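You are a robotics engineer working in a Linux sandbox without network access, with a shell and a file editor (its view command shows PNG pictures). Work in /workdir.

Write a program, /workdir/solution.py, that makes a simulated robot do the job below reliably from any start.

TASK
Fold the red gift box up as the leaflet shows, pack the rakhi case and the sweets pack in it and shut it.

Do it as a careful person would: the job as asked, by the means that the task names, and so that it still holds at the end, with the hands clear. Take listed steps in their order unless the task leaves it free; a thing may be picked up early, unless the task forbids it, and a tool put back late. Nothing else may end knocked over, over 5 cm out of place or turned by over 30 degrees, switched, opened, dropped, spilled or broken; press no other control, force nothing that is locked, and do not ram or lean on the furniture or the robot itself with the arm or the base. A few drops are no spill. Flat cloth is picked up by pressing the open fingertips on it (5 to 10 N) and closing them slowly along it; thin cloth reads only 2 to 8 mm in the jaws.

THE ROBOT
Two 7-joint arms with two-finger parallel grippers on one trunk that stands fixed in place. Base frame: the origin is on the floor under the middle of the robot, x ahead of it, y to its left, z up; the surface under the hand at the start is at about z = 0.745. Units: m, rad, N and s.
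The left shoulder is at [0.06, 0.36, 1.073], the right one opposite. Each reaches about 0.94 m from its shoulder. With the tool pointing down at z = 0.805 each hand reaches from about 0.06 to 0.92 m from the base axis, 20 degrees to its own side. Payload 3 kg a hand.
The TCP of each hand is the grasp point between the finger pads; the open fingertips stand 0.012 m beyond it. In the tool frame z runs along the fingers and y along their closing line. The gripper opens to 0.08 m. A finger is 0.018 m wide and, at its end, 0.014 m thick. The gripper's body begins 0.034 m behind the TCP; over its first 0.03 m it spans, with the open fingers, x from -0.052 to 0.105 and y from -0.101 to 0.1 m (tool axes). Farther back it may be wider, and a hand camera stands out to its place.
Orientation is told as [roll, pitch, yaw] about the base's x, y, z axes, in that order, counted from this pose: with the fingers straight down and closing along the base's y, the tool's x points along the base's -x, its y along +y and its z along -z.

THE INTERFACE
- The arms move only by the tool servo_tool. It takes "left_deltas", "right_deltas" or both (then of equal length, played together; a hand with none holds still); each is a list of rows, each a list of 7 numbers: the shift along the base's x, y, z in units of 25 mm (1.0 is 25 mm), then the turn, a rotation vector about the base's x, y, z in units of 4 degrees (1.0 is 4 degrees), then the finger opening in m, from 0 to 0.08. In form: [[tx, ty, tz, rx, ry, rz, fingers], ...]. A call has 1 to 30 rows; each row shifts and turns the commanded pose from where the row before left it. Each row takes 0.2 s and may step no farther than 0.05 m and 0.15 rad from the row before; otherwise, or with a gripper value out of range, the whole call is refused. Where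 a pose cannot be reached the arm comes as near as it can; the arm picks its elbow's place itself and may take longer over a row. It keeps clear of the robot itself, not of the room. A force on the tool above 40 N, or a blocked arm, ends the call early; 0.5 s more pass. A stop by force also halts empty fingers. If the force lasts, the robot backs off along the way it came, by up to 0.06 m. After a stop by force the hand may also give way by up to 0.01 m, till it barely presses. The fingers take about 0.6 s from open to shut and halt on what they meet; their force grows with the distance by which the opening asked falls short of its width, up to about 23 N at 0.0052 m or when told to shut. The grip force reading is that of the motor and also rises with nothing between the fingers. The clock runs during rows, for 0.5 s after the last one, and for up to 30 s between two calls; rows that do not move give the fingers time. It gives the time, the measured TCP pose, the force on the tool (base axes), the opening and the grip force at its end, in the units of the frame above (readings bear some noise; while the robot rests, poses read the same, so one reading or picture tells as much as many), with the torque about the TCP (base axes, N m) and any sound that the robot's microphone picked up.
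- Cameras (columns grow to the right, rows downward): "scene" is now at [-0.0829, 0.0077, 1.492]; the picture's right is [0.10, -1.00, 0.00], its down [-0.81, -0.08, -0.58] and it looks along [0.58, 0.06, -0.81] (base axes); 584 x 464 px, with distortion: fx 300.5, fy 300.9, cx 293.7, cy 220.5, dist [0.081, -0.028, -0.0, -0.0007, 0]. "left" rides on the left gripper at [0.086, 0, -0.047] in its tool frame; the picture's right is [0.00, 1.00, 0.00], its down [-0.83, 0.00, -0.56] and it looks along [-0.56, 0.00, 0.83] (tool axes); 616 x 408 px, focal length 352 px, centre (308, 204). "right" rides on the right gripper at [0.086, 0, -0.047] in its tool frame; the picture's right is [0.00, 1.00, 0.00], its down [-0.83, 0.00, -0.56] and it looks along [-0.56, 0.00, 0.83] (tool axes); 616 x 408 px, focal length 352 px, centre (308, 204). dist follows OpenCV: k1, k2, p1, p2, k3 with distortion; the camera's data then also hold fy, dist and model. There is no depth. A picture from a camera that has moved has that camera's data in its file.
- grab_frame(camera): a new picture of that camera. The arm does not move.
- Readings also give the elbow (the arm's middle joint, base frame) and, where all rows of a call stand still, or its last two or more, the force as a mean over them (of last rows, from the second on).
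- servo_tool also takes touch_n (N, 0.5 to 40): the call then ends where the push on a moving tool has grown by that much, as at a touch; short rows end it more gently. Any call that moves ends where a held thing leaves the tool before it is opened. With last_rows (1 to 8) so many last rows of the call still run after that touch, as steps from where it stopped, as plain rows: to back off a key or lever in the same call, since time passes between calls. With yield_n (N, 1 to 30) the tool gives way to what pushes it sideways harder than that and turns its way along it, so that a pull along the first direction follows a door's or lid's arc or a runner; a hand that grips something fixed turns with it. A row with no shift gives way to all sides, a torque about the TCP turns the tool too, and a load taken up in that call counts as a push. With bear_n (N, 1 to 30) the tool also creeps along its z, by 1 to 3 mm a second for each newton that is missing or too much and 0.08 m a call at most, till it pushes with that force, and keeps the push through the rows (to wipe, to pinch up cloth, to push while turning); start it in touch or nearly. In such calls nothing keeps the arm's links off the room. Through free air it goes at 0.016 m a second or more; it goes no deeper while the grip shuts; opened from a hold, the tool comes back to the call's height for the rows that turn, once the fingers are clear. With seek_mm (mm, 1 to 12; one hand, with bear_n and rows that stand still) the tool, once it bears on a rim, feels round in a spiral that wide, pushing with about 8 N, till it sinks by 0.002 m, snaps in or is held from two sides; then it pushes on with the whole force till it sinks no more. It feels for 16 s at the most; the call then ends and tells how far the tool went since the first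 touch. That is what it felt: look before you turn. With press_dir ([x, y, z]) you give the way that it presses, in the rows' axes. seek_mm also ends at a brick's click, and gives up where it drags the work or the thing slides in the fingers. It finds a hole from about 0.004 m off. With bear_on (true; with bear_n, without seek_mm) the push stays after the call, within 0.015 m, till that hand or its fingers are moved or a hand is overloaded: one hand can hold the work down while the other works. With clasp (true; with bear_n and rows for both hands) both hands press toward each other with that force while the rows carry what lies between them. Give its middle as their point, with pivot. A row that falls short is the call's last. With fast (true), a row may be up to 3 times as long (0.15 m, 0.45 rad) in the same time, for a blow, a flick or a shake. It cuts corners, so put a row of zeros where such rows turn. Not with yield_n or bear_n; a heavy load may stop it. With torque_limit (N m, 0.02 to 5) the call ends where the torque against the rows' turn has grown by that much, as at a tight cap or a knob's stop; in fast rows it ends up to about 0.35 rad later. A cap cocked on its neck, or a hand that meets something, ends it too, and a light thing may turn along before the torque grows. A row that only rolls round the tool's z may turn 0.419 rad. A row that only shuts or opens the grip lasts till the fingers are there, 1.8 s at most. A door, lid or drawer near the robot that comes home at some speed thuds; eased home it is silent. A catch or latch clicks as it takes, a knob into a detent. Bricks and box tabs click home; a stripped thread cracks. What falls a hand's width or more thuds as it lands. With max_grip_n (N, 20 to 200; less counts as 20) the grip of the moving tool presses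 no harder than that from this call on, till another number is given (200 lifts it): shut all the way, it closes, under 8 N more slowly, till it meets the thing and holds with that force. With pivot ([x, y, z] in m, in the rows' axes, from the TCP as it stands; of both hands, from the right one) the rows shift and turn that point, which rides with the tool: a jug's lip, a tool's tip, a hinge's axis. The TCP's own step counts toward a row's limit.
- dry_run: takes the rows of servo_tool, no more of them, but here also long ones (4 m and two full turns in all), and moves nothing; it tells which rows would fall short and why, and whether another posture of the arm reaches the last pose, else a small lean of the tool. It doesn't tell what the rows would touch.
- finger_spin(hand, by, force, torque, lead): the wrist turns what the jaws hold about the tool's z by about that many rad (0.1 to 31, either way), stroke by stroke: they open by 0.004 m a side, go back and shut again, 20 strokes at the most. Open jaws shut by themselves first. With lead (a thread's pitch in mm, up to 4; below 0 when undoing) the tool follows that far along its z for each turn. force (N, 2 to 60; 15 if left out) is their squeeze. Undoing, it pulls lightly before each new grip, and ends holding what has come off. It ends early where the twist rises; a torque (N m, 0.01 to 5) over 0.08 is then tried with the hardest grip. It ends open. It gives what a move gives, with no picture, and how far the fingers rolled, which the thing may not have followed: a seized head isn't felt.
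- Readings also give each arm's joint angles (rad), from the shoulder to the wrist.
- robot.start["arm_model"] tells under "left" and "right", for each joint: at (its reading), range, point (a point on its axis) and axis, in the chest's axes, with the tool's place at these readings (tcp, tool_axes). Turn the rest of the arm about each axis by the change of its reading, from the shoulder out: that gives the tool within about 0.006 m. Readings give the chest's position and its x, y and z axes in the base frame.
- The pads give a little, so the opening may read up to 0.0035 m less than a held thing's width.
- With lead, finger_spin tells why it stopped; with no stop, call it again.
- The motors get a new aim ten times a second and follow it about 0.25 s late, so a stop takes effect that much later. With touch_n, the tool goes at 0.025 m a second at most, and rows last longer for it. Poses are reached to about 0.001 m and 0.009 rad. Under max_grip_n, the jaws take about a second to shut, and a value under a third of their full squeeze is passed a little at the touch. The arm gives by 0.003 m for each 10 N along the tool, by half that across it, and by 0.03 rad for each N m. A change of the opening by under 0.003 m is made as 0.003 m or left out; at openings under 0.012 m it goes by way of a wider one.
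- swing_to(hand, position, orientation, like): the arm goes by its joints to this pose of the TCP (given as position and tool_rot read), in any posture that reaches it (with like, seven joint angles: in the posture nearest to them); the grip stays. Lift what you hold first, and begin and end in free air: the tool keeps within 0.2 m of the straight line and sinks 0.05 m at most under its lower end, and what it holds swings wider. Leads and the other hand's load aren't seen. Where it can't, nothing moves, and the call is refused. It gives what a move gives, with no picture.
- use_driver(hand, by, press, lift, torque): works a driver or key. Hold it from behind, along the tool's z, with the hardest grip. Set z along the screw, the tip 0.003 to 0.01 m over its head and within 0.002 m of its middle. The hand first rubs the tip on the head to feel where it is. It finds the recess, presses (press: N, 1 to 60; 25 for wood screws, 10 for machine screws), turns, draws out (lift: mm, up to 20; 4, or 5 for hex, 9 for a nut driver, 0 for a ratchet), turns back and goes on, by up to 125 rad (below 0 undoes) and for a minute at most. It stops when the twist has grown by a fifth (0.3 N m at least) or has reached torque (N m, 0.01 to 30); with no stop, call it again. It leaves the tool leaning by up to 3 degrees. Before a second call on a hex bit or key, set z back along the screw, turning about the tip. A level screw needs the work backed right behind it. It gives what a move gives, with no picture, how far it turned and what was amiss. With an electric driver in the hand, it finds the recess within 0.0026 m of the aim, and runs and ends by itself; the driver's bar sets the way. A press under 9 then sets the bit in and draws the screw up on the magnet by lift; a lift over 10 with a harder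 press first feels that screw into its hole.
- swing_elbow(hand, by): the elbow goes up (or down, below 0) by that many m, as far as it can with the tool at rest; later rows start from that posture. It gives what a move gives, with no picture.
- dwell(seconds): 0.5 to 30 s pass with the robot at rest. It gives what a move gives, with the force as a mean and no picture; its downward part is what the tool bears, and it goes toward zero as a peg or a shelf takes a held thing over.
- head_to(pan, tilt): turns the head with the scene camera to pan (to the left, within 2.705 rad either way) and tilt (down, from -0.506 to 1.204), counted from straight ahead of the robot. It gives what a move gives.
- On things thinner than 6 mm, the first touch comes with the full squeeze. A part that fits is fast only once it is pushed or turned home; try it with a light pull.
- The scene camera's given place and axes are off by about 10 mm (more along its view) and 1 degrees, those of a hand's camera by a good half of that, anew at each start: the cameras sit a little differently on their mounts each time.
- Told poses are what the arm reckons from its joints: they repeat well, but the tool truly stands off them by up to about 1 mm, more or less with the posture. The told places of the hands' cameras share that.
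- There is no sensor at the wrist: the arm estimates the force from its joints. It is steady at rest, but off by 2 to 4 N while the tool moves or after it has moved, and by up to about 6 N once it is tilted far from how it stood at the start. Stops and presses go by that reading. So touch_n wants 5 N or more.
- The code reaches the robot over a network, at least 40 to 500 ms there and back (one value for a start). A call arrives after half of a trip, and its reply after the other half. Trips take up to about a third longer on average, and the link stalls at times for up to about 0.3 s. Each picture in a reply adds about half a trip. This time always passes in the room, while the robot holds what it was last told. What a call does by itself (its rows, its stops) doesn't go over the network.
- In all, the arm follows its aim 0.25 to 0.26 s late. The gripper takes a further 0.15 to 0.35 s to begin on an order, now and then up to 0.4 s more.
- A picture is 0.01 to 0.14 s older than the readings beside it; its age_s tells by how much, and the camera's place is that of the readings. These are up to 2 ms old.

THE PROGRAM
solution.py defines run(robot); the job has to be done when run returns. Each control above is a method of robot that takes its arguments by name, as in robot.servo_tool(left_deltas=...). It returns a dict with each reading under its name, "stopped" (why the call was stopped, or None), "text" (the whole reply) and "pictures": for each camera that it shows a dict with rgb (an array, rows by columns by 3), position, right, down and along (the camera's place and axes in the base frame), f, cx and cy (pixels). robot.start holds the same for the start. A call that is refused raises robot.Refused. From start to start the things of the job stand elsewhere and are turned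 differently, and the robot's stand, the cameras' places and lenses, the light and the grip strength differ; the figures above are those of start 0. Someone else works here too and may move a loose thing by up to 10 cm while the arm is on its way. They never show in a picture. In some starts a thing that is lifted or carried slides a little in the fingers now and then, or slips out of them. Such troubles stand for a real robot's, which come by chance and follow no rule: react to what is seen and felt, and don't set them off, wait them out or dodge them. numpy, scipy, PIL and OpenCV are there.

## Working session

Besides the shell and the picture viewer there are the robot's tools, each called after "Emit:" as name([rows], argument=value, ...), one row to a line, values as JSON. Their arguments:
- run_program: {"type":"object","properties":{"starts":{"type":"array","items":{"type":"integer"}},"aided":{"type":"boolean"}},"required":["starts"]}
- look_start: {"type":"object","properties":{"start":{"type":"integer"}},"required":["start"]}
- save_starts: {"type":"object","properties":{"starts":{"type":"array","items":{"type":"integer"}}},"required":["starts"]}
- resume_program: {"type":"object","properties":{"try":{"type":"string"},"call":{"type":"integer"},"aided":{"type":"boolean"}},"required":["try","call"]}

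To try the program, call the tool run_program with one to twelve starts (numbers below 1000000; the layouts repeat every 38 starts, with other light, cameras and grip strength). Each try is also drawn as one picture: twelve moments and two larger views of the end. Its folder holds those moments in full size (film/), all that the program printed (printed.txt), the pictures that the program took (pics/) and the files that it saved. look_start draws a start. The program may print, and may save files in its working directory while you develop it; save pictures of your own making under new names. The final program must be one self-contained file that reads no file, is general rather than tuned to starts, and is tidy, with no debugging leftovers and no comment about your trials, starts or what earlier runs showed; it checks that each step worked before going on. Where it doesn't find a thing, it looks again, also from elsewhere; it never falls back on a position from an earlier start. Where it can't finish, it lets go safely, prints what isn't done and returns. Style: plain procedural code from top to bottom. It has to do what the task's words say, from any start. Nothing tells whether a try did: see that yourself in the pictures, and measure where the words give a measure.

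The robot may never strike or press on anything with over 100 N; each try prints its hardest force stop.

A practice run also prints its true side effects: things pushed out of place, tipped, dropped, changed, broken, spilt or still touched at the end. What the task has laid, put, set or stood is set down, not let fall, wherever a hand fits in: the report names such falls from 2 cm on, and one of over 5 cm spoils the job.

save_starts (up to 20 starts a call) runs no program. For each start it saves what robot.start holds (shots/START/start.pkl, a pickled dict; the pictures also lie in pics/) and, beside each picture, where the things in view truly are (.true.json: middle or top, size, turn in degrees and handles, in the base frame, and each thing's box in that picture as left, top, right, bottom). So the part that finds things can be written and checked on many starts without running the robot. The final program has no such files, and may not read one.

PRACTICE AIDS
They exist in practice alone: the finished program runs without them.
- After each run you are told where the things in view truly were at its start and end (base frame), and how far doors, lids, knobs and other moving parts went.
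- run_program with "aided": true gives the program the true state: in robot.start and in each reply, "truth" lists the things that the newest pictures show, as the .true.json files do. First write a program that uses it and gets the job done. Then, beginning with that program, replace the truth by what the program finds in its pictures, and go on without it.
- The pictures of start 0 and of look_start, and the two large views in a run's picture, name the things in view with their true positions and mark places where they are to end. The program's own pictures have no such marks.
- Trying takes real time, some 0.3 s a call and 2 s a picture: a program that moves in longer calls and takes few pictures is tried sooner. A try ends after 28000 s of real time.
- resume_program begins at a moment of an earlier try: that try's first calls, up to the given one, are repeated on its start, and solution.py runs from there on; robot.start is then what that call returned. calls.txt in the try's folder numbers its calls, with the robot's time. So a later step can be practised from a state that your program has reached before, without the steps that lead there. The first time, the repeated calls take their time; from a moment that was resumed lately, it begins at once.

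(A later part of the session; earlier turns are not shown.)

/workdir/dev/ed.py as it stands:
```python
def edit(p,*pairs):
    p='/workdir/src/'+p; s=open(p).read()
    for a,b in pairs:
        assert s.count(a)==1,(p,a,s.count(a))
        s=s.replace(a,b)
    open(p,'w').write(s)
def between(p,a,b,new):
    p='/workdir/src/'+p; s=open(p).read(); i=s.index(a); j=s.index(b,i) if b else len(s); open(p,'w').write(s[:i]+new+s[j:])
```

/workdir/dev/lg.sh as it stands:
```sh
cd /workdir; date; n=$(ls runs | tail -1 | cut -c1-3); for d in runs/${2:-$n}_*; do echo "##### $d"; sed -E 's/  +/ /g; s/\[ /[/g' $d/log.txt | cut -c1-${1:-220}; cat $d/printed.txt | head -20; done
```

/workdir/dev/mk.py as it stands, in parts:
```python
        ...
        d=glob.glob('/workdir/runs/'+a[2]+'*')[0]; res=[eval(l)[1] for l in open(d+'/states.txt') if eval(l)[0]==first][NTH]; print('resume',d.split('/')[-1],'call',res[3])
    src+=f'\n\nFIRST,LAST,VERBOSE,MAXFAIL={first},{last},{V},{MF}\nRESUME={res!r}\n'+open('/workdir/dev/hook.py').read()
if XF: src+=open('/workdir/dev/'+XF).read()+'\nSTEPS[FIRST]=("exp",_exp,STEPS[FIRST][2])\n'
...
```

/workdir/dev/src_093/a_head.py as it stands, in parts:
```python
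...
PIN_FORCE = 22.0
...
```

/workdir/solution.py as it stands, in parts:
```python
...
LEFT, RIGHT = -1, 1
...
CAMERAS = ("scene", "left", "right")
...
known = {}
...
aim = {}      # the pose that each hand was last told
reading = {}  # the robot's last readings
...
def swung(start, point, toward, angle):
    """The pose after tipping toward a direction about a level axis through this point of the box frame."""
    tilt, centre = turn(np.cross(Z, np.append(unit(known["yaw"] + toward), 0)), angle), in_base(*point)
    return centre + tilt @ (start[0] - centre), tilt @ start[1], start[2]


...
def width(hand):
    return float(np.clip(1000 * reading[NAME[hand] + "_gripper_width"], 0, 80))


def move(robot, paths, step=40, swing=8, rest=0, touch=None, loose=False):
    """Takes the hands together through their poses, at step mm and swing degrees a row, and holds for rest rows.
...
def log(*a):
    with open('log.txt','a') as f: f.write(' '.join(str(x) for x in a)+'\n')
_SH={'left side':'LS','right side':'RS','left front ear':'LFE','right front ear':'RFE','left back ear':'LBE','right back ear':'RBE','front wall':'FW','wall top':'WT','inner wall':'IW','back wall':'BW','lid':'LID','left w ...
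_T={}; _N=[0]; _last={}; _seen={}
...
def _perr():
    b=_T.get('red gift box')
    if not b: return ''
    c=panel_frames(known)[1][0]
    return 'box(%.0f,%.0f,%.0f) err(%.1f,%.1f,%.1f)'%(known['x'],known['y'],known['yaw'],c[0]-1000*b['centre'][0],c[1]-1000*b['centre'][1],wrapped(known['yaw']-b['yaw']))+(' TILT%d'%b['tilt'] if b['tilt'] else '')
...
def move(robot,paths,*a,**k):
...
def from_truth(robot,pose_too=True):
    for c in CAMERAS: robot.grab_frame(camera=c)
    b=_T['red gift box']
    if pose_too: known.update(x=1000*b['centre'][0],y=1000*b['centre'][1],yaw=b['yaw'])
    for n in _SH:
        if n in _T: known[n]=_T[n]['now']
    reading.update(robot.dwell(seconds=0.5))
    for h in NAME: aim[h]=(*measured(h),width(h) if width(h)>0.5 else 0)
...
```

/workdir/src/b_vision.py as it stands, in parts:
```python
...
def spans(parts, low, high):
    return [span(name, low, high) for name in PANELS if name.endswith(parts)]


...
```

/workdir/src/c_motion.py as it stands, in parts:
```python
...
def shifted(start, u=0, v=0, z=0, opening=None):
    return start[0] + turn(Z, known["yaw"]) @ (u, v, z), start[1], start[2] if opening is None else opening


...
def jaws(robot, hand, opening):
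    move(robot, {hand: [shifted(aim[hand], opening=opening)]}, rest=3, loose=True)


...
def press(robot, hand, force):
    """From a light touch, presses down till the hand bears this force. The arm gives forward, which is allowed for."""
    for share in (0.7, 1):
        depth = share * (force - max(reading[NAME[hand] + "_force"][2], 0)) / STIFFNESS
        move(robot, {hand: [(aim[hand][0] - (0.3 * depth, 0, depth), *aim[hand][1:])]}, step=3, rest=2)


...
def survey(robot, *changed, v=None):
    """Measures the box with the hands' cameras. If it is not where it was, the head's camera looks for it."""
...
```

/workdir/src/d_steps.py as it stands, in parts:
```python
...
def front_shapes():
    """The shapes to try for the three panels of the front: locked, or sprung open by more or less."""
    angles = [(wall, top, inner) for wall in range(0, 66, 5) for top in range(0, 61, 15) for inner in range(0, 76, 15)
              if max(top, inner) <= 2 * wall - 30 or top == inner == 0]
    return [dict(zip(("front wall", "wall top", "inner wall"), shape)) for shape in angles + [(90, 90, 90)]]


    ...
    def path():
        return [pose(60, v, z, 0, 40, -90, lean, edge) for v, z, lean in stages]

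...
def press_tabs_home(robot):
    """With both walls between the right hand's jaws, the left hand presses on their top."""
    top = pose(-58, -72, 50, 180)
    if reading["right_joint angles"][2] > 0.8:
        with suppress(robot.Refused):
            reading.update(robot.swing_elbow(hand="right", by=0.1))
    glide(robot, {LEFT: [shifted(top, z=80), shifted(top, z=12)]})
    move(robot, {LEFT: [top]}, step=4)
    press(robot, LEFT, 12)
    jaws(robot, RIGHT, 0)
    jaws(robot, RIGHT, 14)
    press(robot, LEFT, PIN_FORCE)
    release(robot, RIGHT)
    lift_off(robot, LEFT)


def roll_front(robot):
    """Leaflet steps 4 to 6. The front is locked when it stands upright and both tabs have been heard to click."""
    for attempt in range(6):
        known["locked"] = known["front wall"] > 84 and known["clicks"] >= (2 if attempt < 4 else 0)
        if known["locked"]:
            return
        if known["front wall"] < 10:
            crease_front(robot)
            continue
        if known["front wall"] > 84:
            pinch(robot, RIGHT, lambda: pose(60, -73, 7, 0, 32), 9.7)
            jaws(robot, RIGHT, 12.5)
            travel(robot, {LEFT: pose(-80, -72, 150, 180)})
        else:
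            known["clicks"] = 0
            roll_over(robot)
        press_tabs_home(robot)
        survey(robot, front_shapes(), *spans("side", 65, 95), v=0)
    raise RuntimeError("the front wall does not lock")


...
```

Emit:
resume_program(try="094_start48", call=319, aided=true)

```text
start 48: the program ran to its end; ended at 599 s after 7 calls; force stops 0; side effects: post box roll is still touched; picture: runs/097_start48/film.png
truly, at the start (base frame, m): red gift box middle [0.578, -0.122, 0.746], turned -117.0 degrees; rakhi case middle [0.588, 0.157, 0.754], turned 135.0 degrees; red gift box inside top [0.58, -0.123, 0.748], turned -117.0 degrees; sweets pack middle [0.593, -0.324, 0.754], turned -61.0 degrees; red gift box left front ear middle [0.534, 0.017, 0.746], turned to -0.0 degrees (shut 90.0, open 0.0); red gift box inner wall middle [0.444, -0.054, 0.746], turned to 0.0 degrees (shut 90.0, open 0.0); red gift box wall top middle [0.467, -0.065, 0.746], turned to -0.0 degrees (shut 90.0, open 0.0); red gift box right back ear middle [0.62, -0.259, 0.746], turned to 0.0 degrees (shut 90.0, open 0.0); red gift box front wall middle [0.49, -0.077, 0.746], turned to -0.0 degrees (shut 90.0, open 0.0); red gift box right lid wing middle [0.711, -0.294, 0.746], turned to 0.0 degrees (shut 90.0, open 0.0); red gift box left side middle [0.625, -0.029, 0.746], turned to 0.0 degrees (shut 90.0, open 0.0); red gift box right side middle [0.531, -0.215, 0.746], turned to 0.0 degrees (shut 90.0, open 0.0); red gift box right front ear middle [0.441, -0.169, 0.746], turned to -0.0 degrees (shut 90.0, open 0.0); red gift box back wall middle [0.667, -0.167, 0.746], turned to -0.0 degrees (shut 90.0, open 0.0); red gift box lid middle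 [0.751, -0.209, 0.746], turned to 0.0 degrees (shut 90.0, open 0.0); red gift box left back ear middle [0.713, -0.073, 0.746], turned to 0.0 degrees (shut 90.0, open 0.0)
truly, at the end (base frame, m): red gift box middle [0.508, -0.003, 0.747], turned -88.0 degrees; rakhi case middle [0.468, 0.375, 0.754], turned -180.0 degrees; red gift box inside top [0.509, -0.003, 0.748], turned -88.0 degrees; sweets pack middle [0.469, -0.375, 0.754], turned -180.0 degrees; red gift box right front ear middle [0.436, -0.058, 0.769], turned to 89.6 degrees (shut 90.0, open 0.0); red gift box left front ear middle [0.433, 0.047, 0.769], turned to 89.6 degrees (shut 90.0, open 0.0); red gift box front wall middle [0.431, -0.006, 0.769], turned to 89.6 degrees (shut 90.0, open 0.0); red gift box inner wall middle [0.438, -0.005, 0.772], turned to 107.2 degrees (shut 90.0, open 0.0); red gift box wall top middle [0.434, -0.006, 0.793], turned to 70.6 degrees (shut 90.0, open 0.0); red gift box right side middle [0.51, -0.085, 0.769], turned to 90.2 degrees (shut 90.0, open 0.0); red gift box left side middle [0.505, 0.078, 0.769], turned to 89.8 degrees (shut 90.0, open 0.0); red gift box right back ear middle [0.584, -0.057, 0.769], turned to 86.8 degrees (shut 90.0, open 0.0); red gift box back wall middle [0.607, -0.001, 0.747], turned to -0.0 degrees (shut 90.0, open 0.0); red gift box lid middle [0.701, 0.002, 0.747], turned to 0.0 degrees (shut 90.0, open 0.0); red gift box lid flap middle [0.79, 0.004, 0.747], turned to 0.4 degrees (shut 90.0, open 0.0)
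truly, parts that move: red gift box left front ear turns from 90 (shut) to 0 (open) degrees: -0 at the start, -0 to 89.6 on the way, 89.6 at the end; red gift box inner wall turns from 90 (shut) to 0 (open) degrees: 0 at the start, 0 to 110.6 on the way, 107.2 at the end; red gift box wall top turns from 90 (shut) to 0 (open) degrees: -0 at the start, -0 to 71.1 on the way, 70.6 at the end; red gift box right back ear turns from 90 (shut) to 0 (open) degrees: 0 at the start, 0 to 86.9 on the way, 86.8 at the end; red gift box front wall turns from 90 (shut) to 0 (open) degrees: -0 at the start, -0 to 90 on the way, 89.6 at the end; red gift box right lid wing turns from 90 (shut) to 0 (open) degrees: 0 at the start, 0 to 1.2 on the way, 1.2 at the end; red gift box left side turns from 90 (shut) to 0 (open) degrees: 0 at the start, 0 to 89.9 on the way, 89.8 at the end; red gift box right side turns from 90 (shut) to 0 (open) degrees: 0 at the start, 0 to 90.3 on the way, 90.2 at the end
```

```bash
cd /workdir && bash dev/lg.sh 200 | head -60; ls runs/097*/pics
```

```text
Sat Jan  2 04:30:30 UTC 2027
##### runs/097_start48
== step 5 _exp t=597 call=240 LS=90 RS=90 LBE=87 RBE=87 FW=90 WT=70 IW=108
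truth LS=89.8 RS=90.2 LFE=89.6 RFE=89.6 LBE=86.7 RBE=86.8 FW=89.6 WT=70.5 IW=107.3 BW=-0.0 LID=0.0 LW=1.3 RW=1.2 FL=0.4
 start l tip [-59.2 -70.9 49.5] off [0. 0. 0.] F [-7.6 2.6 24.1] w0.0 q [0.6 0.3 0.1 2.4 -0.1 0.4 -0.8] LFE=90 RFE=90
 start r tip [58.7 -74.2 7.4] off [0. 0. 0.] F [0.1 -0.2 -0.4] w14.3 q [0.6 0.5 0.1 2.4 -0.1 0.3 -0.8] 
END t=598 box(508,-3,-88) err(0.0,0.0,0.0) LS=90 RS=90 LFE=90 RFE=90 LBE=87 RBE=87 FW=90 WT=70 IW=107 BW=-0 LID=0 LW=1 RW=1 FL=0 edge 349.0
367_scene.json
367_scene.png
368_left.json
368_left.png
369_right.json
369_right.png
371_scene.json
371_scene.png
372_left.json
372_left.png
373_right.json
373_right.png
```

```bash
cd /workdir && grep -A16 "^def press_tabs_home" runs/082_start6/solution.py; cat > dev/x1.py <<'EOF'

def _st(robot,tag):
    for c in CAMERAS: robot.grab_frame(camera=c)
    log(tag,' '.join('%s=%.1f'%(_SH[n],_T[n]['now']) for n in ('front wall','wall top','inner wall')),'clicks',known['clicks'],_perr(),'w%.1f'%width(RIGHT),'FL',np.array(reading['left_force']),'FR',np.array(reading['right_force']))
def _exp(robot):
    _N[0]=319
    from_truth(robot); known['clicks']=0
    aim[LEFT]=(aim[LEFT][0],aim[LEFT][1],0); aim[RIGHT]=(aim[RIGHT][0],aim[RIGHT][1],14)
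    _st(robot,'start')
    s=aim[RIGHT]
    for a in range(1,11):
        move(robot,{RIGHT:[swung(s,(0,-73.5,18),90,a)]},swing=0.34,loose=True)
        _st(robot,'lean %d'%a)
        if known['clicks']: break
    move(robot,{RIGHT:[s]},swing=1,loose=True)
    _st(robot,'back')
    raise SystemExit
EOF
python3 dev/mk.py 5 5 095_start48 -x x1.py
```

```text
def press_tabs_home(robot):
    """With both walls between the right hand's jaws, the left hand presses on their top."""
    top = pose(-58, -72, 50, 180)
    if reading["right_joint angles"][2] > 0.8:
        with suppress(robot.Refused):
            reading.update(robot.swing_elbow(hand="right", by=0.1))
    glide(robot, {LEFT: [shifted(top, z=80), shifted(top, z=12)]})
    move(robot, {LEFT: [top]}, step=4)
    press(robot, LEFT, 15)
    jaws(robot, RIGHT, 0)
    jaws(robot, RIGHT, 14)
    press(robot, LEFT, PIN_FORCE)
    release(robot, RIGHT)
    lift_off(robot, LEFT)


def roll_front(robot):
resume 095_start48 call 240
```

Emit:
resume_program(try="094_start48", call=319, aided=true)

```text
start 48: the program ran to its end; ended at 620 s after 51 calls; force stops 0; side effects: post box roll is still touched; picture: runs/098_start48/film.png
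truly, at the start (base frame, m): red gift box middle [0.578, -0.122, 0.746], turned -117.0 degrees; rakhi case middle [0.588, 0.157, 0.754], turned 135.0 degrees; red gift box inside top [0.58, -0.123, 0.748], turned -117.0 degrees; sweets pack middle [0.593, -0.324, 0.754], turned -61.0 degrees; red gift box left front ear middle [0.534, 0.017, 0.746], turned to -0.0 degrees (shut 90.0, open 0.0); red gift box inner wall middle [0.444, -0.054, 0.746], turned to 0.0 degrees (shut 90.0, open 0.0); red gift box wall top middle [0.467, -0.065, 0.746], turned to -0.0 degrees (shut 90.0, open 0.0); red gift box right back ear middle [0.62, -0.259, 0.746], turned to 0.0 degrees (shut 90.0, open 0.0); red gift box front wall middle [0.49, -0.077, 0.746], turned to -0.0 degrees (shut 90.0, open 0.0); red gift box right lid wing middle [0.711, -0.294, 0.746], turned to 0.0 degrees (shut 90.0, open 0.0); red gift box left side middle [0.625, -0.029, 0.746], turned to 0.0 degrees (shut 90.0, open 0.0); red gift box right side middle [0.531, -0.215, 0.746], turned to 0.0 degrees (shut 90.0, open 0.0); red gift box right front ear middle [0.441, -0.169, 0.746], turned to -0.0 degrees (shut 90.0, open 0.0); red gift box back wall middle [0.667, -0.167, 0.746], turned to -0.0 degrees (shut 90.0, open 0.0); red gift box lid middle [0.751, -0.209, 0.746], turned to 0.0 degrees (shut 90.0, open 0.0); red gift box left back ear middle [0.713, -0.073, 0.746], turned to 0.0 degrees (shut 90.0, open 0.0)
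truly, at the end (base frame, m): red gift box middle [0.507, -0.004, 0.747], turned -88.0 degrees; rakhi case middle [0.468, 0.375, 0.754], turned -180.0 degrees; red gift box inside top [0.509, -0.004, 0.748], turned -88.0 degrees; sweets pack middle [0.469, -0.375, 0.754], turned -180.0 degrees; red gift box right front ear middle [0.435, -0.059, 0.769], turned to 89.6 degrees (shut 90.0, open 0.0); red gift box left front ear middle [0.432, 0.047, 0.769], turned to 89.6 degrees (shut 90.0, open 0.0); red gift box inner wall middle [0.438, -0.006, 0.77], turned to 90.9 degrees (shut 90.0, open 0.0); red gift box front wall middle [0.43, -0.006, 0.769], turned to 89.3 degrees (shut 90.0, open 0.0); red gift box wall top middle [0.434, -0.006, 0.792], turned to 88.2 degrees (shut 90.0, open 0.0); red gift box right side middle [0.51, -0.085, 0.769], turned to 90.2 degrees (shut 90.0, open 0.0); red gift box left side middle [0.505, 0.078, 0.769], turned to 89.7 degrees (shut 90.0, open 0.0); red gift box right back ear middle [0.584, -0.058, 0.769], turned to 86.7 degrees (shut 90.0, open 0.0); red gift box back wall middle [0.606, -0.001, 0.747], turned to -0.1 degrees (shut 90.0, open 0.0); red gift box lid middle [0.7, 0.002, 0.747], turned to 0.0 degrees (shut 90.0, open 0.0); red gift box lid flap middle [0.79, 0.004, 0.747], turned to 0.3 degrees (shut 90.0, open 0.0)
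truly, parts that move: red gift box left front ear turns from 90 (shut) to 0 (open) degrees: -0 at the start, -0 to 89.6 on the way, 89.6 at the end; red gift box inner wall turns from 90 (shut) to 0 (open) degrees: 0 at the start, 0 to 107.5 on the way, 90.9 at the end; red gift box wall top turns from 90 (shut) to 0 (open) degrees: -0 at the start, -0 to 88.2 on the way, 88.2 at the end; red gift box right back ear turns from 90 (shut) to 0 (open) degrees: 0 at the start, 0 to 86.8 on the way, 86.7 at the end; red gift box front wall turns from 90 (shut) to 0 (open) degrees: -0 at the start, -0 to 89.7 on the way, 89.3 at the end; red gift box right lid wing turns from 90 (shut) to 0 (open) degrees: 0 at the start, 0 to 0 on the way, 0 at the end; red gift box left side turns from 90 (shut) to 0 (open) degrees: 0 at the start, 0 to 89.8 on the way, 89.7 at the end; red gift box right side turns from 90 (shut) to 0 (open) degrees: 0 at the start, 0 to 90.2 on the way, 90.2 at the end
```

```bash
cd /workdir && bash dev/lg.sh 200 | head -60
```

```text
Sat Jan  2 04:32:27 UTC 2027
##### runs/098_start48
== step 5 _exp t=597 call=240 LS=90 RS=90 LFE=90 RFE=90 RBE=87 FW=90 WT=70 IW=108
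start FW=89.6 WT=70.6 IW=107.2 clicks 0 box(508,-3,-88) err(0.0,0.0,0.0) w14.3 FL [2.3 7.6 23.8] FR [-0.3 0. -0.5]
lean 1 FW=89.6 WT=70.6 IW=107.0 clicks 0 box(508,-3,-88) err(0.0,1.0,0.0) w14.3 FL [2.6 6.8 24.3] FR [1.2 0.2 -1.1]
lean 2 FW=89.6 WT=70.8 IW=106.7 clicks 0 box(508,-3,-88) err(0.0,1.0,0.0) w14.3 FL [2.6 6.2 23.4] FR [0.5 0.1 -0.4]
lean 3 FW=89.6 WT=70.8 IW=106.6 clicks 0 box(508,-3,-88) err(0.0,1.0,0.0) w14.3 FL [2.6 5.7 23.7] FR [1.8 -0.4 -0.7]
lean 4 FW=89.7 WT=70.8 IW=106.5 clicks 0 box(508,-3,-88) err(0.0,1.0,0.0) w14.3 FL [3.3 5.6 22.9] FR [0.6 -1.6 -0.7]
lean 5 FW=89.6 WT=70.8 IW=106.5 clicks 0 box(508,-3,-88) err(0.0,1.0,0.0) w14.3 FL [3.1 5.6 22.5] FR [0.8 -0.6 -1.1]
lean 6 FW=89.6 WT=70.8 IW=106.5 clicks 0 box(508,-3,-88) err(1.0,1.0,0.0) w14.3 FL [3.1 5.8 22.7] FR [2. -1.2 -0.3]
lean 7 FW=89.6 WT=70.8 IW=106.5 clicks 0 box(508,-3,-88) err(1.0,1.0,0.0) w14.3 FL [2.6 6.2 23.3] FR [1.6 0.4 -1.1]
lean 8 FW=89.6 WT=70.8 IW=106.5 clicks 0 box(508,-3,-88) err(1.0,1.0,0.0) w14.3 FL [2.4 6.5 23.1] FR [1. 0.2 -2.1]
lean 9 FW=89.6 WT=70.8 IW=106.5 clicks 0 box(508,-3,-88) err(1.0,1.0,1.0) w14.4 FL [2.8 5.8 23.1] FR [1. 0.2 -0.8]
 NOTE #363 _exp heard: click, click
lean 10 FW=89.5 WT=86.1 IW=94.4 clicks 2 box(508,-3,-88) err(1.0,1.0,1.0) w12.4 FL [3.4 4.2 19.7] FR [-1.2 1.1 -1.5]
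back FW=89.3 WT=88.2 IW=90.9 clicks 2 box(508,-3,-88) err(1.0,1.0,0.0) w15.1 FL [3.3 3.4 19.1] FR [1.2 -0.1 -0.9]
END t=620 box(508,-3,-88) err(1.0,1.0,0.0) LS=90 RS=90 LFE=90 RFE=90 RBE=87 FW=89 WT=88 IW=91 BW=-0 LID=0 FL=0 edge 349.0
```

```bash
cd /workdir && cat > dev/x0.py <<'EOF'

def _st(robot,tag):
    for c in CAMERAS: robot.grab_frame(camera=c)
    log(tag,' '.join('%s=%.1f'%(_SH[n],_T[n]['now']) for n in ('front wall','wall top','inner wall')),'clicks',known['clicks'],_perr(),'w%.1f'%width(RIGHT),'FL',np.array(reading['left_force']),'FR',np.array(reading['right_force']))
def _begin(robot):
    _N[0]=319
    from_truth(robot); known['clicks']=0
    aim[LEFT]=(aim[LEFT][0],aim[LEFT][1],0); aim[RIGHT]=(aim[RIGHT][0],aim[RIGHT][1],14)
    _st(robot,'start')
EOF
cat dev/x0.py > dev/x1.py; cat >> dev/x1.py <<'EOF'
def _exp(robot):
    _begin(robot)
    for o in (0,14,0,14):
        jaws(robot,RIGHT,o)
        _st(robot,'jaws %d'%o)
    raise SystemExit
EOF
python3 dev/mk.py 5 5 095_start48 -x x1.py
```

```text
resume 095_start48 call 240
```

Emit:
resume_program(try="094_start48", call=319, aided=true)

```text
start 48: the program ran to its end; ended at 608 s after 23 calls; force stops 0; side effects: post box roll is still touched; picture: runs/099_start48/film.png
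truly, at the start (base frame, m): red gift box middle [0.578, -0.122, 0.746], turned -117.0 degrees; rakhi case middle [0.588, 0.157, 0.754], turned 135.0 degrees; red gift box inside top [0.58, -0.123, 0.748], turned -117.0 degrees; sweets pack middle [0.593, -0.324, 0.754], turned -61.0 degrees; red gift box left front ear middle [0.534, 0.017, 0.746], turned to -0.0 degrees (shut 90.0, open 0.0); red gift box inner wall middle [0.444, -0.054, 0.746], turned to 0.0 degrees (shut 90.0, open 0.0); red gift box wall top middle [0.467, -0.065, 0.746], turned to -0.0 degrees (shut 90.0, open 0.0); red gift box right back ear middle [0.62, -0.259, 0.746], turned to 0.0 degrees (shut 90.0, open 0.0); red gift box front wall middle [0.49, -0.077, 0.746], turned to -0.0 degrees (shut 90.0, open 0.0); red gift box right lid wing middle [0.711, -0.294, 0.746], turned to 0.0 degrees (shut 90.0, open 0.0); red gift box left side middle [0.625, -0.029, 0.746], turned to 0.0 degrees (shut 90.0, open 0.0); red gift box right side middle [0.531, -0.215, 0.746], turned to 0.0 degrees (shut 90.0, open 0.0); red gift box right front ear middle [0.441, -0.169, 0.746], turned to -0.0 degrees (shut 90.0, open 0.0); red gift box back wall middle [0.667, -0.167, 0.746], turned to -0.0 degrees (shut 90.0, open 0.0); red gift box lid middle [0.751, -0.209, 0.746], turned to 0.0 degrees (shut 90.0, open 0.0); red gift box left back ear middle [0.713, -0.073, 0.746], turned to 0.0 degrees (shut 90.0, open 0.0)
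truly, at the end (base frame, m): red gift box middle [0.508, -0.004, 0.747], turned -88.0 degrees; rakhi case middle [0.468, 0.375, 0.754], turned -180.0 degrees; red gift box inside top [0.51, -0.004, 0.749], turned -88.0 degrees; sweets pack middle [0.469, -0.375, 0.754], turned -180.0 degrees; red gift box right front ear middle [0.436, -0.059, 0.769], turned to 89.6 degrees (shut 90.0, open 0.0); red gift box left front ear middle [0.433, 0.047, 0.769], turned to 89.6 degrees (shut 90.0, open 0.0); red gift box front wall middle [0.431, -0.006, 0.769], turned to 89.3 degrees (shut 90.0, open 0.0); red gift box inner wall middle [0.438, -0.006, 0.77], turned to 90.9 degrees (shut 90.0, open 0.0); red gift box wall top middle [0.434, -0.006, 0.792], turned to 88.2 degrees (shut 90.0, open 0.0); red gift box right side middle [0.51, -0.086, 0.77], turned to 90.2 degrees (shut 90.0, open 0.0); red gift box left side middle [0.505, 0.078, 0.77], turned to 89.3 degrees (shut 90.0, open 0.0); red gift box right back ear middle [0.584, -0.058, 0.77], turned to 86.6 degrees (shut 90.0, open 0.0); red gift box back wall middle [0.607, -0.001, 0.748], turned to -0.7 degrees (shut 90.0, open 0.0); red gift box lid middle [0.701, 0.001, 0.747], turned to -0.2 degrees (shut 90.0, open 0.0); red gift box lid flap middle [0.791, 0.004, 0.747], turned to 0.3 degrees (shut 90.0, open 0.0)
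truly, parts that move: red gift box left front ear turns from 90 (shut) to 0 (open) degrees: -0 at the start, -0 to 89.6 on the way, 89.6 at the end; red gift box inner wall turns from 90 (shut) to 0 (open) degrees: 0 at the start, 0 to 107.5 on the way, 90.9 at the end; red gift box wall top turns from 90 (shut) to 0 (open) degrees: -0 at the start, -0 to 88.2 on the way, 88.2 at the end; red gift box right back ear turns from 90 (shut) to 0 (open) degrees: 0 at the start, 0 to 86.8 on the way, 86.6 at the end; red gift box front wall turns from 90 (shut) to 0 (open) degrees: -0 at the start, -0 to 89.7 on the way, 89.3 at the end; red gift box right lid wing turns from 90 (shut) to 0 (open) degrees: 0 at the start, 0 to 0 on the way, 0 at the end; red gift box left side turns from 90 (shut) to 0 (open) degrees: 0 at the start, 0 to 89.8 on the way, 89.3 at the end; red gift box right side turns from 90 (shut) to 0 (open) degrees: 0 at the start, 0 to 90.2 on the way, 90.2 at the end
```

```bash
cd /workdir && bash dev/lg.sh 200 | head -60; cat dev/x0.py > dev/x1.py; cat >> dev/x1.py <<'EOF'
def _exp(robot):
    _begin(robot)
    s=aim[RIGHT]
    for d in range(1,8):
        move(robot,{RIGHT:[shifted(s,v=-d)]},step=0.34,loose=True)
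        _st(robot,'shift %d'%d)
    move(robot,{RIGHT:[s]},step=1,loose=True)
    _st(robot,'back')
    raise SystemExit
EOF
python3 dev/mk.py 5 5 095_start48 -x x1.py
```

```text
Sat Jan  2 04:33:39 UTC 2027
##### runs/099_start48
== step 5 _exp t=597 call=240 LS=90 RS=90 LFE=90 RFE=90 RBE=87 FW=90 WT=70 IW=108
start FW=89.6 WT=70.5 IW=107.2 clicks 0 box(508,-3,-88) err(0.0,0.0,0.0) w14.3 FL [2.3 7.7 24.1] FR [-0.2 -0.1 -0.4]
jaws 0 FW=89.7 WT=77.1 IW=103.3 clicks 0 box(508,-3,-88) err(0.0,1.0,1.0) w9.3 FL [4.5 4. 21.2] FR [-2. -1.2 -0.6]
 NOTE #331 jaws<_exp heard: click, click
jaws 14 FW=89.3 WT=87.5 IW=91.6 clicks 2 box(508,-3,-88) err(0.0,1.0,1.0) TILT1 w14.3 FL [2.3 4.1 20.7] FR [-0.2 -1.1 -0.4]
jaws 0 FW=89.5 WT=88.0 IW=92.6 clicks 2 box(508,-3,-88) err(0.0,1.0,0.0) w9.5 FL [2.7 3.3 18.6] FR [-0.5 -1.2 -0.6]
jaws 14 FW=89.3 WT=88.2 IW=90.9 clicks 2 box(508,-3,-88) err(0.0,1.0,0.0) w14.4 FL [2.1 3.3 18.8] FR [0.4 0.4 -0.5]
END t=608 box(508,-3,-88) err(0.0,1.0,0.0) LS=89 RS=90 LFE=90 RFE=90 RBE=87 FW=89 WT=88 IW=91 BW=-1 LID=-0 FL=0 edge 349.0
resume 095_start48 call 240
```

Emit:
resume_program(try="094_start48", call=319, aided=true)

```text
start 48: the program ran to its end; ended at 646 s after 82 calls; force stops 1, the hardest at 40 N; side effects: none; picture: runs/100_start48/film.png
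truly, at the start (base frame, m): red gift box middle [0.578, -0.122, 0.746], turned -117.0 degrees; rakhi case middle [0.588, 0.157, 0.754], turned 135.0 degrees; red gift box inside top [0.58, -0.123, 0.748], turned -117.0 degrees; sweets pack middle [0.593, -0.324, 0.754], turned -61.0 degrees; red gift box left front ear middle [0.534, 0.017, 0.746], turned to -0.0 degrees (shut 90.0, open 0.0); red gift box inner wall middle [0.444, -0.054, 0.746], turned to 0.0 degrees (shut 90.0, open 0.0); red gift box wall top middle [0.467, -0.065, 0.746], turned to -0.0 degrees (shut 90.0, open 0.0); red gift box right back ear middle [0.62, -0.259, 0.746], turned to 0.0 degrees (shut 90.0, open 0.0); red gift box front wall middle [0.49, -0.077, 0.746], turned to -0.0 degrees (shut 90.0, open 0.0); red gift box right lid wing middle [0.711, -0.294, 0.746], turned to 0.0 degrees (shut 90.0, open 0.0); red gift box left side middle [0.625, -0.029, 0.746], turned to 0.0 degrees (shut 90.0, open 0.0); red gift box right side middle [0.531, -0.215, 0.746], turned to 0.0 degrees (shut 90.0, open 0.0); red gift box right front ear middle [0.441, -0.169, 0.746], turned to -0.0 degrees (shut 90.0, open 0.0); red gift box back wall middle [0.667, -0.167, 0.746], turned to -0.0 degrees (shut 90.0, open 0.0); red gift box lid middle [0.751, -0.209, 0.746], turned to 0.0 degrees (shut 90.0, open 0.0); red gift box left back ear middle [0.713, -0.073, 0.746], turned to 0.0 degrees (shut 90.0, open 0.0)
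truly, at the end (base frame, m): red gift box middle [0.505, -0.008, 0.746], turned -92.0 degrees; rakhi case middle [0.468, 0.375, 0.754], turned -180.0 degrees; red gift box inside top [0.506, -0.008, 0.748], turned -92.0 degrees; sweets pack middle [0.469, -0.375, 0.754], turned -180.0 degrees; red gift box right side middle [0.502, -0.089, 0.769], turned to 90.2 degrees (shut 90.0, open 0.0); red gift box right back ear middle [0.578, -0.066, 0.769], turned to 86.8 degrees (shut 90.0, open 0.0); red gift box left side middle [0.507, 0.074, 0.769], turned to 89.8 degrees (shut 90.0, open 0.0); red gift box left back ear middle [0.581, 0.046, 0.769], turned to 86.7 degrees (shut 90.0, open 0.0); red gift box wall top middle [0.431, -0.005, 0.793], turned to 70.5 degrees (shut 90.0, open 0.0); red gift box back wall middle [0.604, -0.011, 0.747], turned to 0.0 degrees (shut 90.0, open 0.0); red gift box right lid wing middle [0.698, -0.108, 0.747], turned to 1.2 degrees (shut 90.0, open 0.0); red gift box inner wall middle [0.436, -0.006, 0.772], turned to 104.8 degrees (shut 90.0, open 0.0); red gift box left lid wing middle [0.704, 0.08, 0.747], turned to 1.3 degrees (shut 90.0, open 0.0); red gift box front wall middle [0.428, -0.005, 0.769], turned to 89.4 degrees (shut 90.0, open 0.0); red gift box lid middle [0.698, -0.014, 0.746], turned to -0.0 degrees (shut 90.0, open 0.0); red gift box lid flap middle [0.787, -0.017, 0.747], turned to 0.3 degrees (shut 90.0, open 0.0)
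truly, parts that move: red gift box left front ear turns from 90 (shut) to 0 (open) degrees: -0 at the start, -0 to 89.6 on the way, 89.6 at the end; red gift box inner wall turns from 90 (shut) to 0 (open) degrees: 0 at the start, 0 to 107.5 on the way, 104.8 at the end; red gift box wall top turns from 90 (shut) to 0 (open) degrees: -0 at the start, -0 to 70.7 on the way, 70.5 at the end; red gift box right back ear turns from 90 (shut) to 0 (open) degrees: 0 at the start, 0 to 86.8 on the way, 86.8 at the end; red gift box front wall turns from 90 (shut) to 0 (open) degrees: -0 at the start, -0 to 89.7 on the way, 89.4 at the end; red gift box right lid wing turns from 90 (shut) to 0 (open) degrees: 0 at the start, 0 to 1.2 on the way, 1.2 at the end; red gift box left side turns from 90 (shut) to 0 (open) degrees: 0 at the start, 0 to 89.8 on the way, 89.8 at the end; red gift box right side turns from 90 (shut) to 0 (open) degrees: 0 at the start, 0 to 90.2 on the way, 90.2 at the end
Trouble while exp: stopped in row 4 (left hand): the force on the tool passed its limit at 40 N (the readings are from after the stop); the commanded pose is now the measured one.
```

```bash
cd /workdir && bash dev/lg.sh 200 | head -60
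```

```text
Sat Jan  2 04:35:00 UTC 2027
##### runs/100_start48
== step 5 _exp t=597 call=240 LS=90 RS=90 LFE=90 RFE=90 RBE=87 FW=90 WT=70 IW=108
start FW=89.6 WT=70.5 IW=107.2 clicks 0 box(508,-3,-88) err(0.0,0.0,0.0) w14.3 FL [2.3 7.7 24.1] FR [-0.2 -0.1 -0.4]
shift 1 FW=89.6 WT=70.6 IW=107.0 clicks 0 box(508,-3,-88) err(0.0,1.0,0.0) w14.3 FL [3.1 6.4 23.6] FR [-0.3 -0.1 -0.4]
shift 2 FW=89.7 WT=70.7 IW=106.9 clicks 0 box(508,-3,-88) err(0.0,1.0,0.0) w14.3 FL [2.6 6.5 23.3] FR [1.4 -0.8 -0.8]
shift 3 FW=89.7 WT=70.7 IW=106.9 clicks 0 box(508,-3,-88) err(1.0,1.0,1.0) w14.5 FL [2.5 6.3 23.5] FR [3. -0.7 1.3]
shift 4 FW=89.7 WT=70.7 IW=106.9 clicks 0 box(508,-3,-88) err(1.0,2.0,1.0) w14.4 FL [2.1 6. 23.3] FR [2.5 -2.1 -0.3]
shift 5 FW=89.7 WT=70.7 IW=106.9 clicks 0 box(508,-3,-88) err(2.0,2.0,1.0) w14.4 FL [1.9 5.6 23.2] FR [2.6 -1.8 0.4]
shift 6 FW=89.7 WT=70.7 IW=106.9 clicks 0 box(508,-3,-88) err(2.0,3.0,2.0) w14.5 FL [1.6 5.5 23.3] FR [3. -2.2 0. ]
shift 7 FW=89.7 WT=70.7 IW=106.9 clicks 0 box(508,-3,-88) err(3.0,3.0,2.0) w14.5 FL [0.4 5.9 24.7] FR [2.9 -3.2 0. ]
 STOP #355 _exp stopped in row 4 (left hand): the force on the tool passed its limit at 40 N (th [0.57, 0.34, 0.1, 2.44, -0.11, 0.36, -0.78] [0.58, 0.45, 0.07, 2.44, -0.12, 0.25, -0.83]
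FAIL #355 RuntimeError('stopped in row 4 (left hand): the force on the tool passed its limit at 40 N (the readings are from after the stop); the commanded pose is now the measured one')
#362 t=627 survey ok=0.93 box(506,-8,-92) err(0.5,-0.3,0.1) LS=90/90 RS=90/90 FW=89/89 WT=70/70 IW=107/105 1.7s
== step 5 _exp t=627 call=362 LBE=87 IW=105
start FW=89.4 WT=70.5 IW=104.8 clicks 0 box(505,-8,-92) err(0.0,0.0,0.0) w80.0 FL [1.9 0.9 0. ] FR [0.9 -1.2 -0.9]
shift 1 FW=89.4 WT=70.5 IW=104.8 clicks 0 box(505,-8,-92) err(0.0,0.0,0.0) w13.7 FL [1.9 0.9 0. ] FR [1. -0.9 -1.2]
shift 2 FW=89.4 WT=70.5 IW=104.8 clicks 0 box(505,-8,-92) err(0.0,0.0,0.0) w13.7 FL [1.9 0.9 0. ] FR [1.8 -1.9 -2. ]
shift 3 FW=89.4 WT=70.5 IW=104.8 clicks 0 box(505,-8,-92) err(0.0,0.0,0.0) w13.7 FL [1.9 0.9 -0.1] FR [1.2 -2. -2. ]
shift 4 FW=89.4 WT=70.5 IW=104.8 clicks 0 box(505,-8,-92) err(0.0,0.0,0.0) w13.7 FL [1.9 0.9 -0.1] FR [0.9 -1.4 -2.3]
shift 5 FW=89.4 WT=70.5 IW=104.8 clicks 0 box(505,-8,-92) err(0.0,0.0,0.0) w13.7 FL [1.9 1. -0.1] FR [0.8 -1.4 -2.3]
shift 6 FW=89.4 WT=70.5 IW=104.8 clicks 0 box(505,-8,-92) err(0.0,0.0,0.0) w13.7 FL [1.9 0.9 -0.1] FR [1.4 -0.5 -2. ]
shift 7 FW=89.4 WT=70.5 IW=104.8 clicks 0 box(505,-8,-92) err(0.0,0.0,0.0) w13.7 FL [1.9 0.9 -0.1] FR [1. -0.7 -2. ]
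back FW=89.4 WT=70.5 IW=104.8 clicks 0 box(505,-8,-92) err(0.0,0.0,0.0) w13.7 FL [1.8 0.9 -0.1] FR [1. -2.7 -3.1]
END t=646 box(505,-8,-92) err(0.0,0.0,0.0) LS=90 RS=90 LFE=90 RFE=90 LBE=87 RBE=87 FW=89 WT=70 IW=105 BW=0 LID=-0 LW=1 RW=1 FL=0 edge 349.0
Trouble while exp: stopped in row 4 (left hand): the force on the tool passed its limit at 40 N (the readings are from after the stop); the commanded pose is now the measured one.
```

```bash
cd /workdir && cat > /tmp/e.py <<'EOF'
import sys; sys.path.insert(0,'/workdir/dev')
from ed import *
edit('d_steps.py',
('''    """With both walls between the right hand's jaws, the left hand presses on their top."""
''','''    """The left hand presses on the wall's top, harder each time, while the right hand's jaws work the inner wall
    to and fro, till its tabs drop into their slots."""
'''),
('''    press(robot, LEFT, 12)
    jaws(robot, RIGHT, 0)
    jaws(robot, RIGHT, 14)
    press(robot, LEFT, PIN_FORCE)
''','''    for force in (13, 20, 24, 24):
        press(robot, LEFT, force)
        jaws(robot, RIGHT, 0)
        jaws(robot, RIGHT, 14)
        if known["clicks"] >= 2:
            break
    press(robot, LEFT, PIN_FORCE)
'''),
('''known["clicks"] >= (2 if attempt < 4 else 0)''','''known["clicks"] >= 2'''))
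EOF
python3 /tmp/e.py
cat > dev/x1.py <<'EOF'

def _exp(robot):
    _N[0]=311
    from_truth(robot); known['clicks']=0
    aim[LEFT]=(aim[LEFT][0],aim[LEFT][1],0); aim[RIGHT]=(aim[RIGHT][0],aim[RIGHT][1],12.5)
    press_tabs_home(robot)
    survey(robot, front_shapes(), *spans("side", 65, 95), v=0)
    raise SystemExit
EOF
python3 dev/mk.py 5 5 095_start48 -x x1.py -v press_tabs_home,press,jaws; awk '$2>715 && $2<800' runs/094_start39/calls.txt | head -60 | tr '\n' ';'
```

```text
resume 095_start48 call 240
391 717.2 s servo_tool;392 720.0 s servo_tool;393 721.8 s servo_tool;394 726.0 s servo_tool;395 728.2 s servo_tool;396 729.6 s servo_tool;397 732.4 s servo_tool;398 732.5 s grab_frame;399 732.6 s grab_frame;400 735.1 s servo_tool;401 736.5 s swing_to;402 736.6 s grab_frame;403 737.9 s servo_tool;404 742.9 s servo_tool;405 744.3 s servo_tool;406 745.7 s servo_tool;407 748.4 s servo_tool;408 748.5 s grab_frame;409 750.0 s servo_tool;410 751.4 s servo_tool;411 757.2 s servo_tool;412 764.8 s dwell;413 766.6 s servo_tool;414 767.8 s servo_tool;415 769.4 s servo_tool;416 771.8 s servo_tool;417 774.3 s servo_tool;418 776.4 s swing_to;419 776.5 s grab_frame;420 776.7 s grab_frame;421 779.0 s servo_tool;422 779.1 s grab_frame;423 781.3 s servo_tool;424 784.1 s servo_tool;425 785.5 s servo_tool;426 786.9 s servo_tool;427 789.5 s servo_tool;428 789.6 s grab_frame;429 791.2 s servo_tool;430 792.7 s servo_tool;431 794.9 s servo_tool;432 796.5 s servo_tool;433 799.7 s servo_tool;
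```

Emit:
resume_program(try="094_start48", call=311, aided=true)

```text
start 48: the program ran to its end; ended at 619 s after 24 calls; force stops 0; side effects: none; picture: runs/101_start48/film.png
truly, at the start (base frame, m): red gift box middle [0.578, -0.122, 0.746], turned -117.0 degrees; rakhi case middle [0.588, 0.157, 0.754], turned 135.0 degrees; red gift box inside top [0.58, -0.123, 0.748], turned -117.0 degrees; sweets pack middle [0.593, -0.324, 0.754], turned -61.0 degrees; red gift box left front ear middle [0.534, 0.017, 0.746], turned to -0.0 degrees (shut 90.0, open 0.0); red gift box inner wall middle [0.444, -0.054, 0.746], turned to 0.0 degrees (shut 90.0, open 0.0); red gift box wall top middle [0.467, -0.065, 0.746], turned to -0.0 degrees (shut 90.0, open 0.0); red gift box right back ear middle [0.62, -0.259, 0.746], turned to 0.0 degrees (shut 90.0, open 0.0); red gift box front wall middle [0.49, -0.077, 0.746], turned to -0.0 degrees (shut 90.0, open 0.0); red gift box right lid wing middle [0.711, -0.294, 0.746], turned to 0.0 degrees (shut 90.0, open 0.0); red gift box left side middle [0.625, -0.029, 0.746], turned to 0.0 degrees (shut 90.0, open 0.0); red gift box right side middle [0.531, -0.215, 0.746], turned to 0.0 degrees (shut 90.0, open 0.0); red gift box right front ear middle [0.441, -0.169, 0.746], turned to -0.0 degrees (shut 90.0, open 0.0); red gift box back wall middle [0.667, -0.167, 0.746], turned to -0.0 degrees (shut 90.0, open 0.0); red gift box lid middle [0.751, -0.209, 0.746], turned to 0.0 degrees (shut 90.0, open 0.0); red gift box left back ear middle [0.713, -0.073, 0.746], turned to 0.0 degrees (shut 90.0, open 0.0)
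truly, at the end (base frame, m): red gift box middle [0.506, -0.003, 0.747], turned -88.0 degrees; rakhi case middle [0.468, 0.375, 0.754], turned -180.0 degrees; red gift box inside top [0.507, -0.003, 0.748], turned -88.0 degrees; sweets pack middle [0.469, -0.375, 0.754], turned -180.0 degrees; red gift box left side middle [0.503, 0.078, 0.769], turned to 89.8 degrees (shut 90.0, open 0.0); red gift box right side middle [0.508, -0.085, 0.769], turned to 90.2 degrees (shut 90.0, open 0.0); red gift box left back ear middle [0.579, 0.055, 0.769], turned to 86.7 degrees (shut 90.0, open 0.0); red gift box right back ear middle [0.582, -0.057, 0.769], turned to 86.7 degrees (shut 90.0, open 0.0); red gift box wall top middle [0.432, -0.006, 0.792], turned to 88.0 degrees (shut 90.0, open 0.0); red gift box inner wall middle [0.436, -0.006, 0.77], turned to 91.0 degrees (shut 90.0, open 0.0); red gift box front wall middle [0.429, -0.006, 0.769], turned to 89.3 degrees (shut 90.0, open 0.0); red gift box back wall middle [0.605, 0.0, 0.747], turned to -0.0 degrees (shut 90.0, open 0.0); red gift box left lid wing middle [0.699, 0.097, 0.747], turned to 1.3 degrees (shut 90.0, open 0.0); red gift box right lid wing middle [0.705, -0.092, 0.747], turned to 1.2 degrees (shut 90.0, open 0.0); red gift box lid middle [0.699, 0.002, 0.747], turned to 0.0 degrees (shut 90.0, open 0.0); red gift box lid flap middle [0.788, 0.005, 0.747], turned to 0.4 degrees (shut 90.0, open 0.0)
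truly, parts that move: red gift box left front ear turns from 90 (shut) to 0 (open) degrees: -0 at the start, -0 to 89.6 on the way, 89.6 at the end; red gift box inner wall turns from 90 (shut) to 0 (open) degrees: 0 at the start, 0 to 110.6 on the way, 91 at the end; red gift box wall top turns from 90 (shut) to 0 (open) degrees: -0 at the start, -0 to 88 on the way, 88 at the end; red gift box right back ear turns from 90 (shut) to 0 (open) degrees: 0 at the start, 0 to 86.9 on the way, 86.7 at the end; red gift box front wall turns from 90 (shut) to 0 (open) degrees: -0 at the start, -0 to 90 on the way, 89.3 at the end; red gift box right lid wing turns from 90 (shut) to 0 (open) degrees: 0 at the start, 0 to 1.2 on the way, 1.2 at the end; red gift box left side turns from 90 (shut) to 0 (open) degrees: 0 at the start, 0 to 89.9 on the way, 89.8 at the end; red gift box right side turns from 90 (shut) to 0 (open) degrees: 0 at the start, 0 to 90.3 on the way, 90.2 at the end
```

```bash
cd /workdir && bash dev/lg.sh 200 | head -40
```

```text
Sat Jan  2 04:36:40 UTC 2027
##### runs/101_start48
== step 5 _exp t=585 call=240 LS=90 RS=90 LBE=87 RBE=87 FW=90 WT=71 IW=105
 #316 press_tabs_home l[-58.3 -71.7 61.5] F[0.5 0.8 0.4] w0.0 LFE=90 RFE=90
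 #317 press_tabs_home l[-57.8 -71.3 49.7] F[-0.4 1.3 2.2] w0.0 
 #318 press l[-57.8 -71.8 49.2] F[-2. 2.2 8.9] w0.0 
 #319 press l[-57.8 -71.8 49.2] F[-2.5 1.5 11.7] w0.0 
 #320 jaws r[59. -72.2 6.3] F[0.2 -1.3 -1.3] w9.2 IW=109
 #321 jaws r[58.9 -72. 6.5] F[0.3 -0.1 -1.2] w14.3 
 #322 press l[-57.6 -71.5 49.2] F[-2.8 3.2 15.2] w0.0 
 #323 press l[-57.4 -71.7 49.2] F[-3.3 4.4 19.3] w0.0 IW=108
 #324 jaws r[59. -72.5 6.8] F[2.6 -1.9 -1.3] w9.2 
 NOTE #325 jaws<press_tabs_home heard: click, click
 #325 jaws r[59.2 -71.6 6.8] F[1. 0.5 -0.5] w14.3 WT=87 IW=92
 #326 press l[-57.3 -72.3 47.8] F[-1. 3.6 19.1] w0.0 
 #327 press l[-57.2 -72.4 47.7] F[-1.6 3. 21.5] w0.0 
 #328 jaws r[59.2 -71.8 7. ] F[1. 0.4 -0.5] w30.1 
#335 t=618 survey ok=0.89 box(507,-4,-88) err(0.5,-0.8,-0.3) LS=90/90 RS=90/90 FW=88/89 WT=71/88 IW=105/91 1.6s
END t=618 box(507,-4,-88) err(0.5,-0.8,-0.3) LS=90 RS=90 LFE=90 RFE=90 LBE=87 RBE=87 FW=89 WT=88 IW=91 BW=-0 LID=0 LW=1 RW=1 FL=0 edge 349.0
```

```bash
cd /workdir && python3 dev/mk.py final && cp solution.py dev/final_v2.py && diff dev/final_v1.py solution.py
```

```text
unused: {'run'}
1064c1064,1065
<     """With both walls between the right hand's jaws, the left hand presses on their top."""
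---
>     """The left hand presses on the wall's top, harder each time, while the right hand's jaws work the inner wall
>     to and fro, till its tabs drop into their slots."""
1071,1073c1072,1077
<     press(robot, LEFT, 12)
<     jaws(robot, RIGHT, 0)
<     jaws(robot, RIGHT, 14)
---
>     for force in (13, 20, 24, 24):
>         press(robot, LEFT, force)
>         jaws(robot, RIGHT, 0)
>         jaws(robot, RIGHT, 14)
>         if known["clicks"] >= 2:
>             break
1082c1086
<         known["locked"] = known["front wall"] > 84 and known["clicks"] >= (2 if attempt < 4 else 0)
---
>         known["locked"] = known["front wall"] > 84 and known["clicks"] >= 2
```

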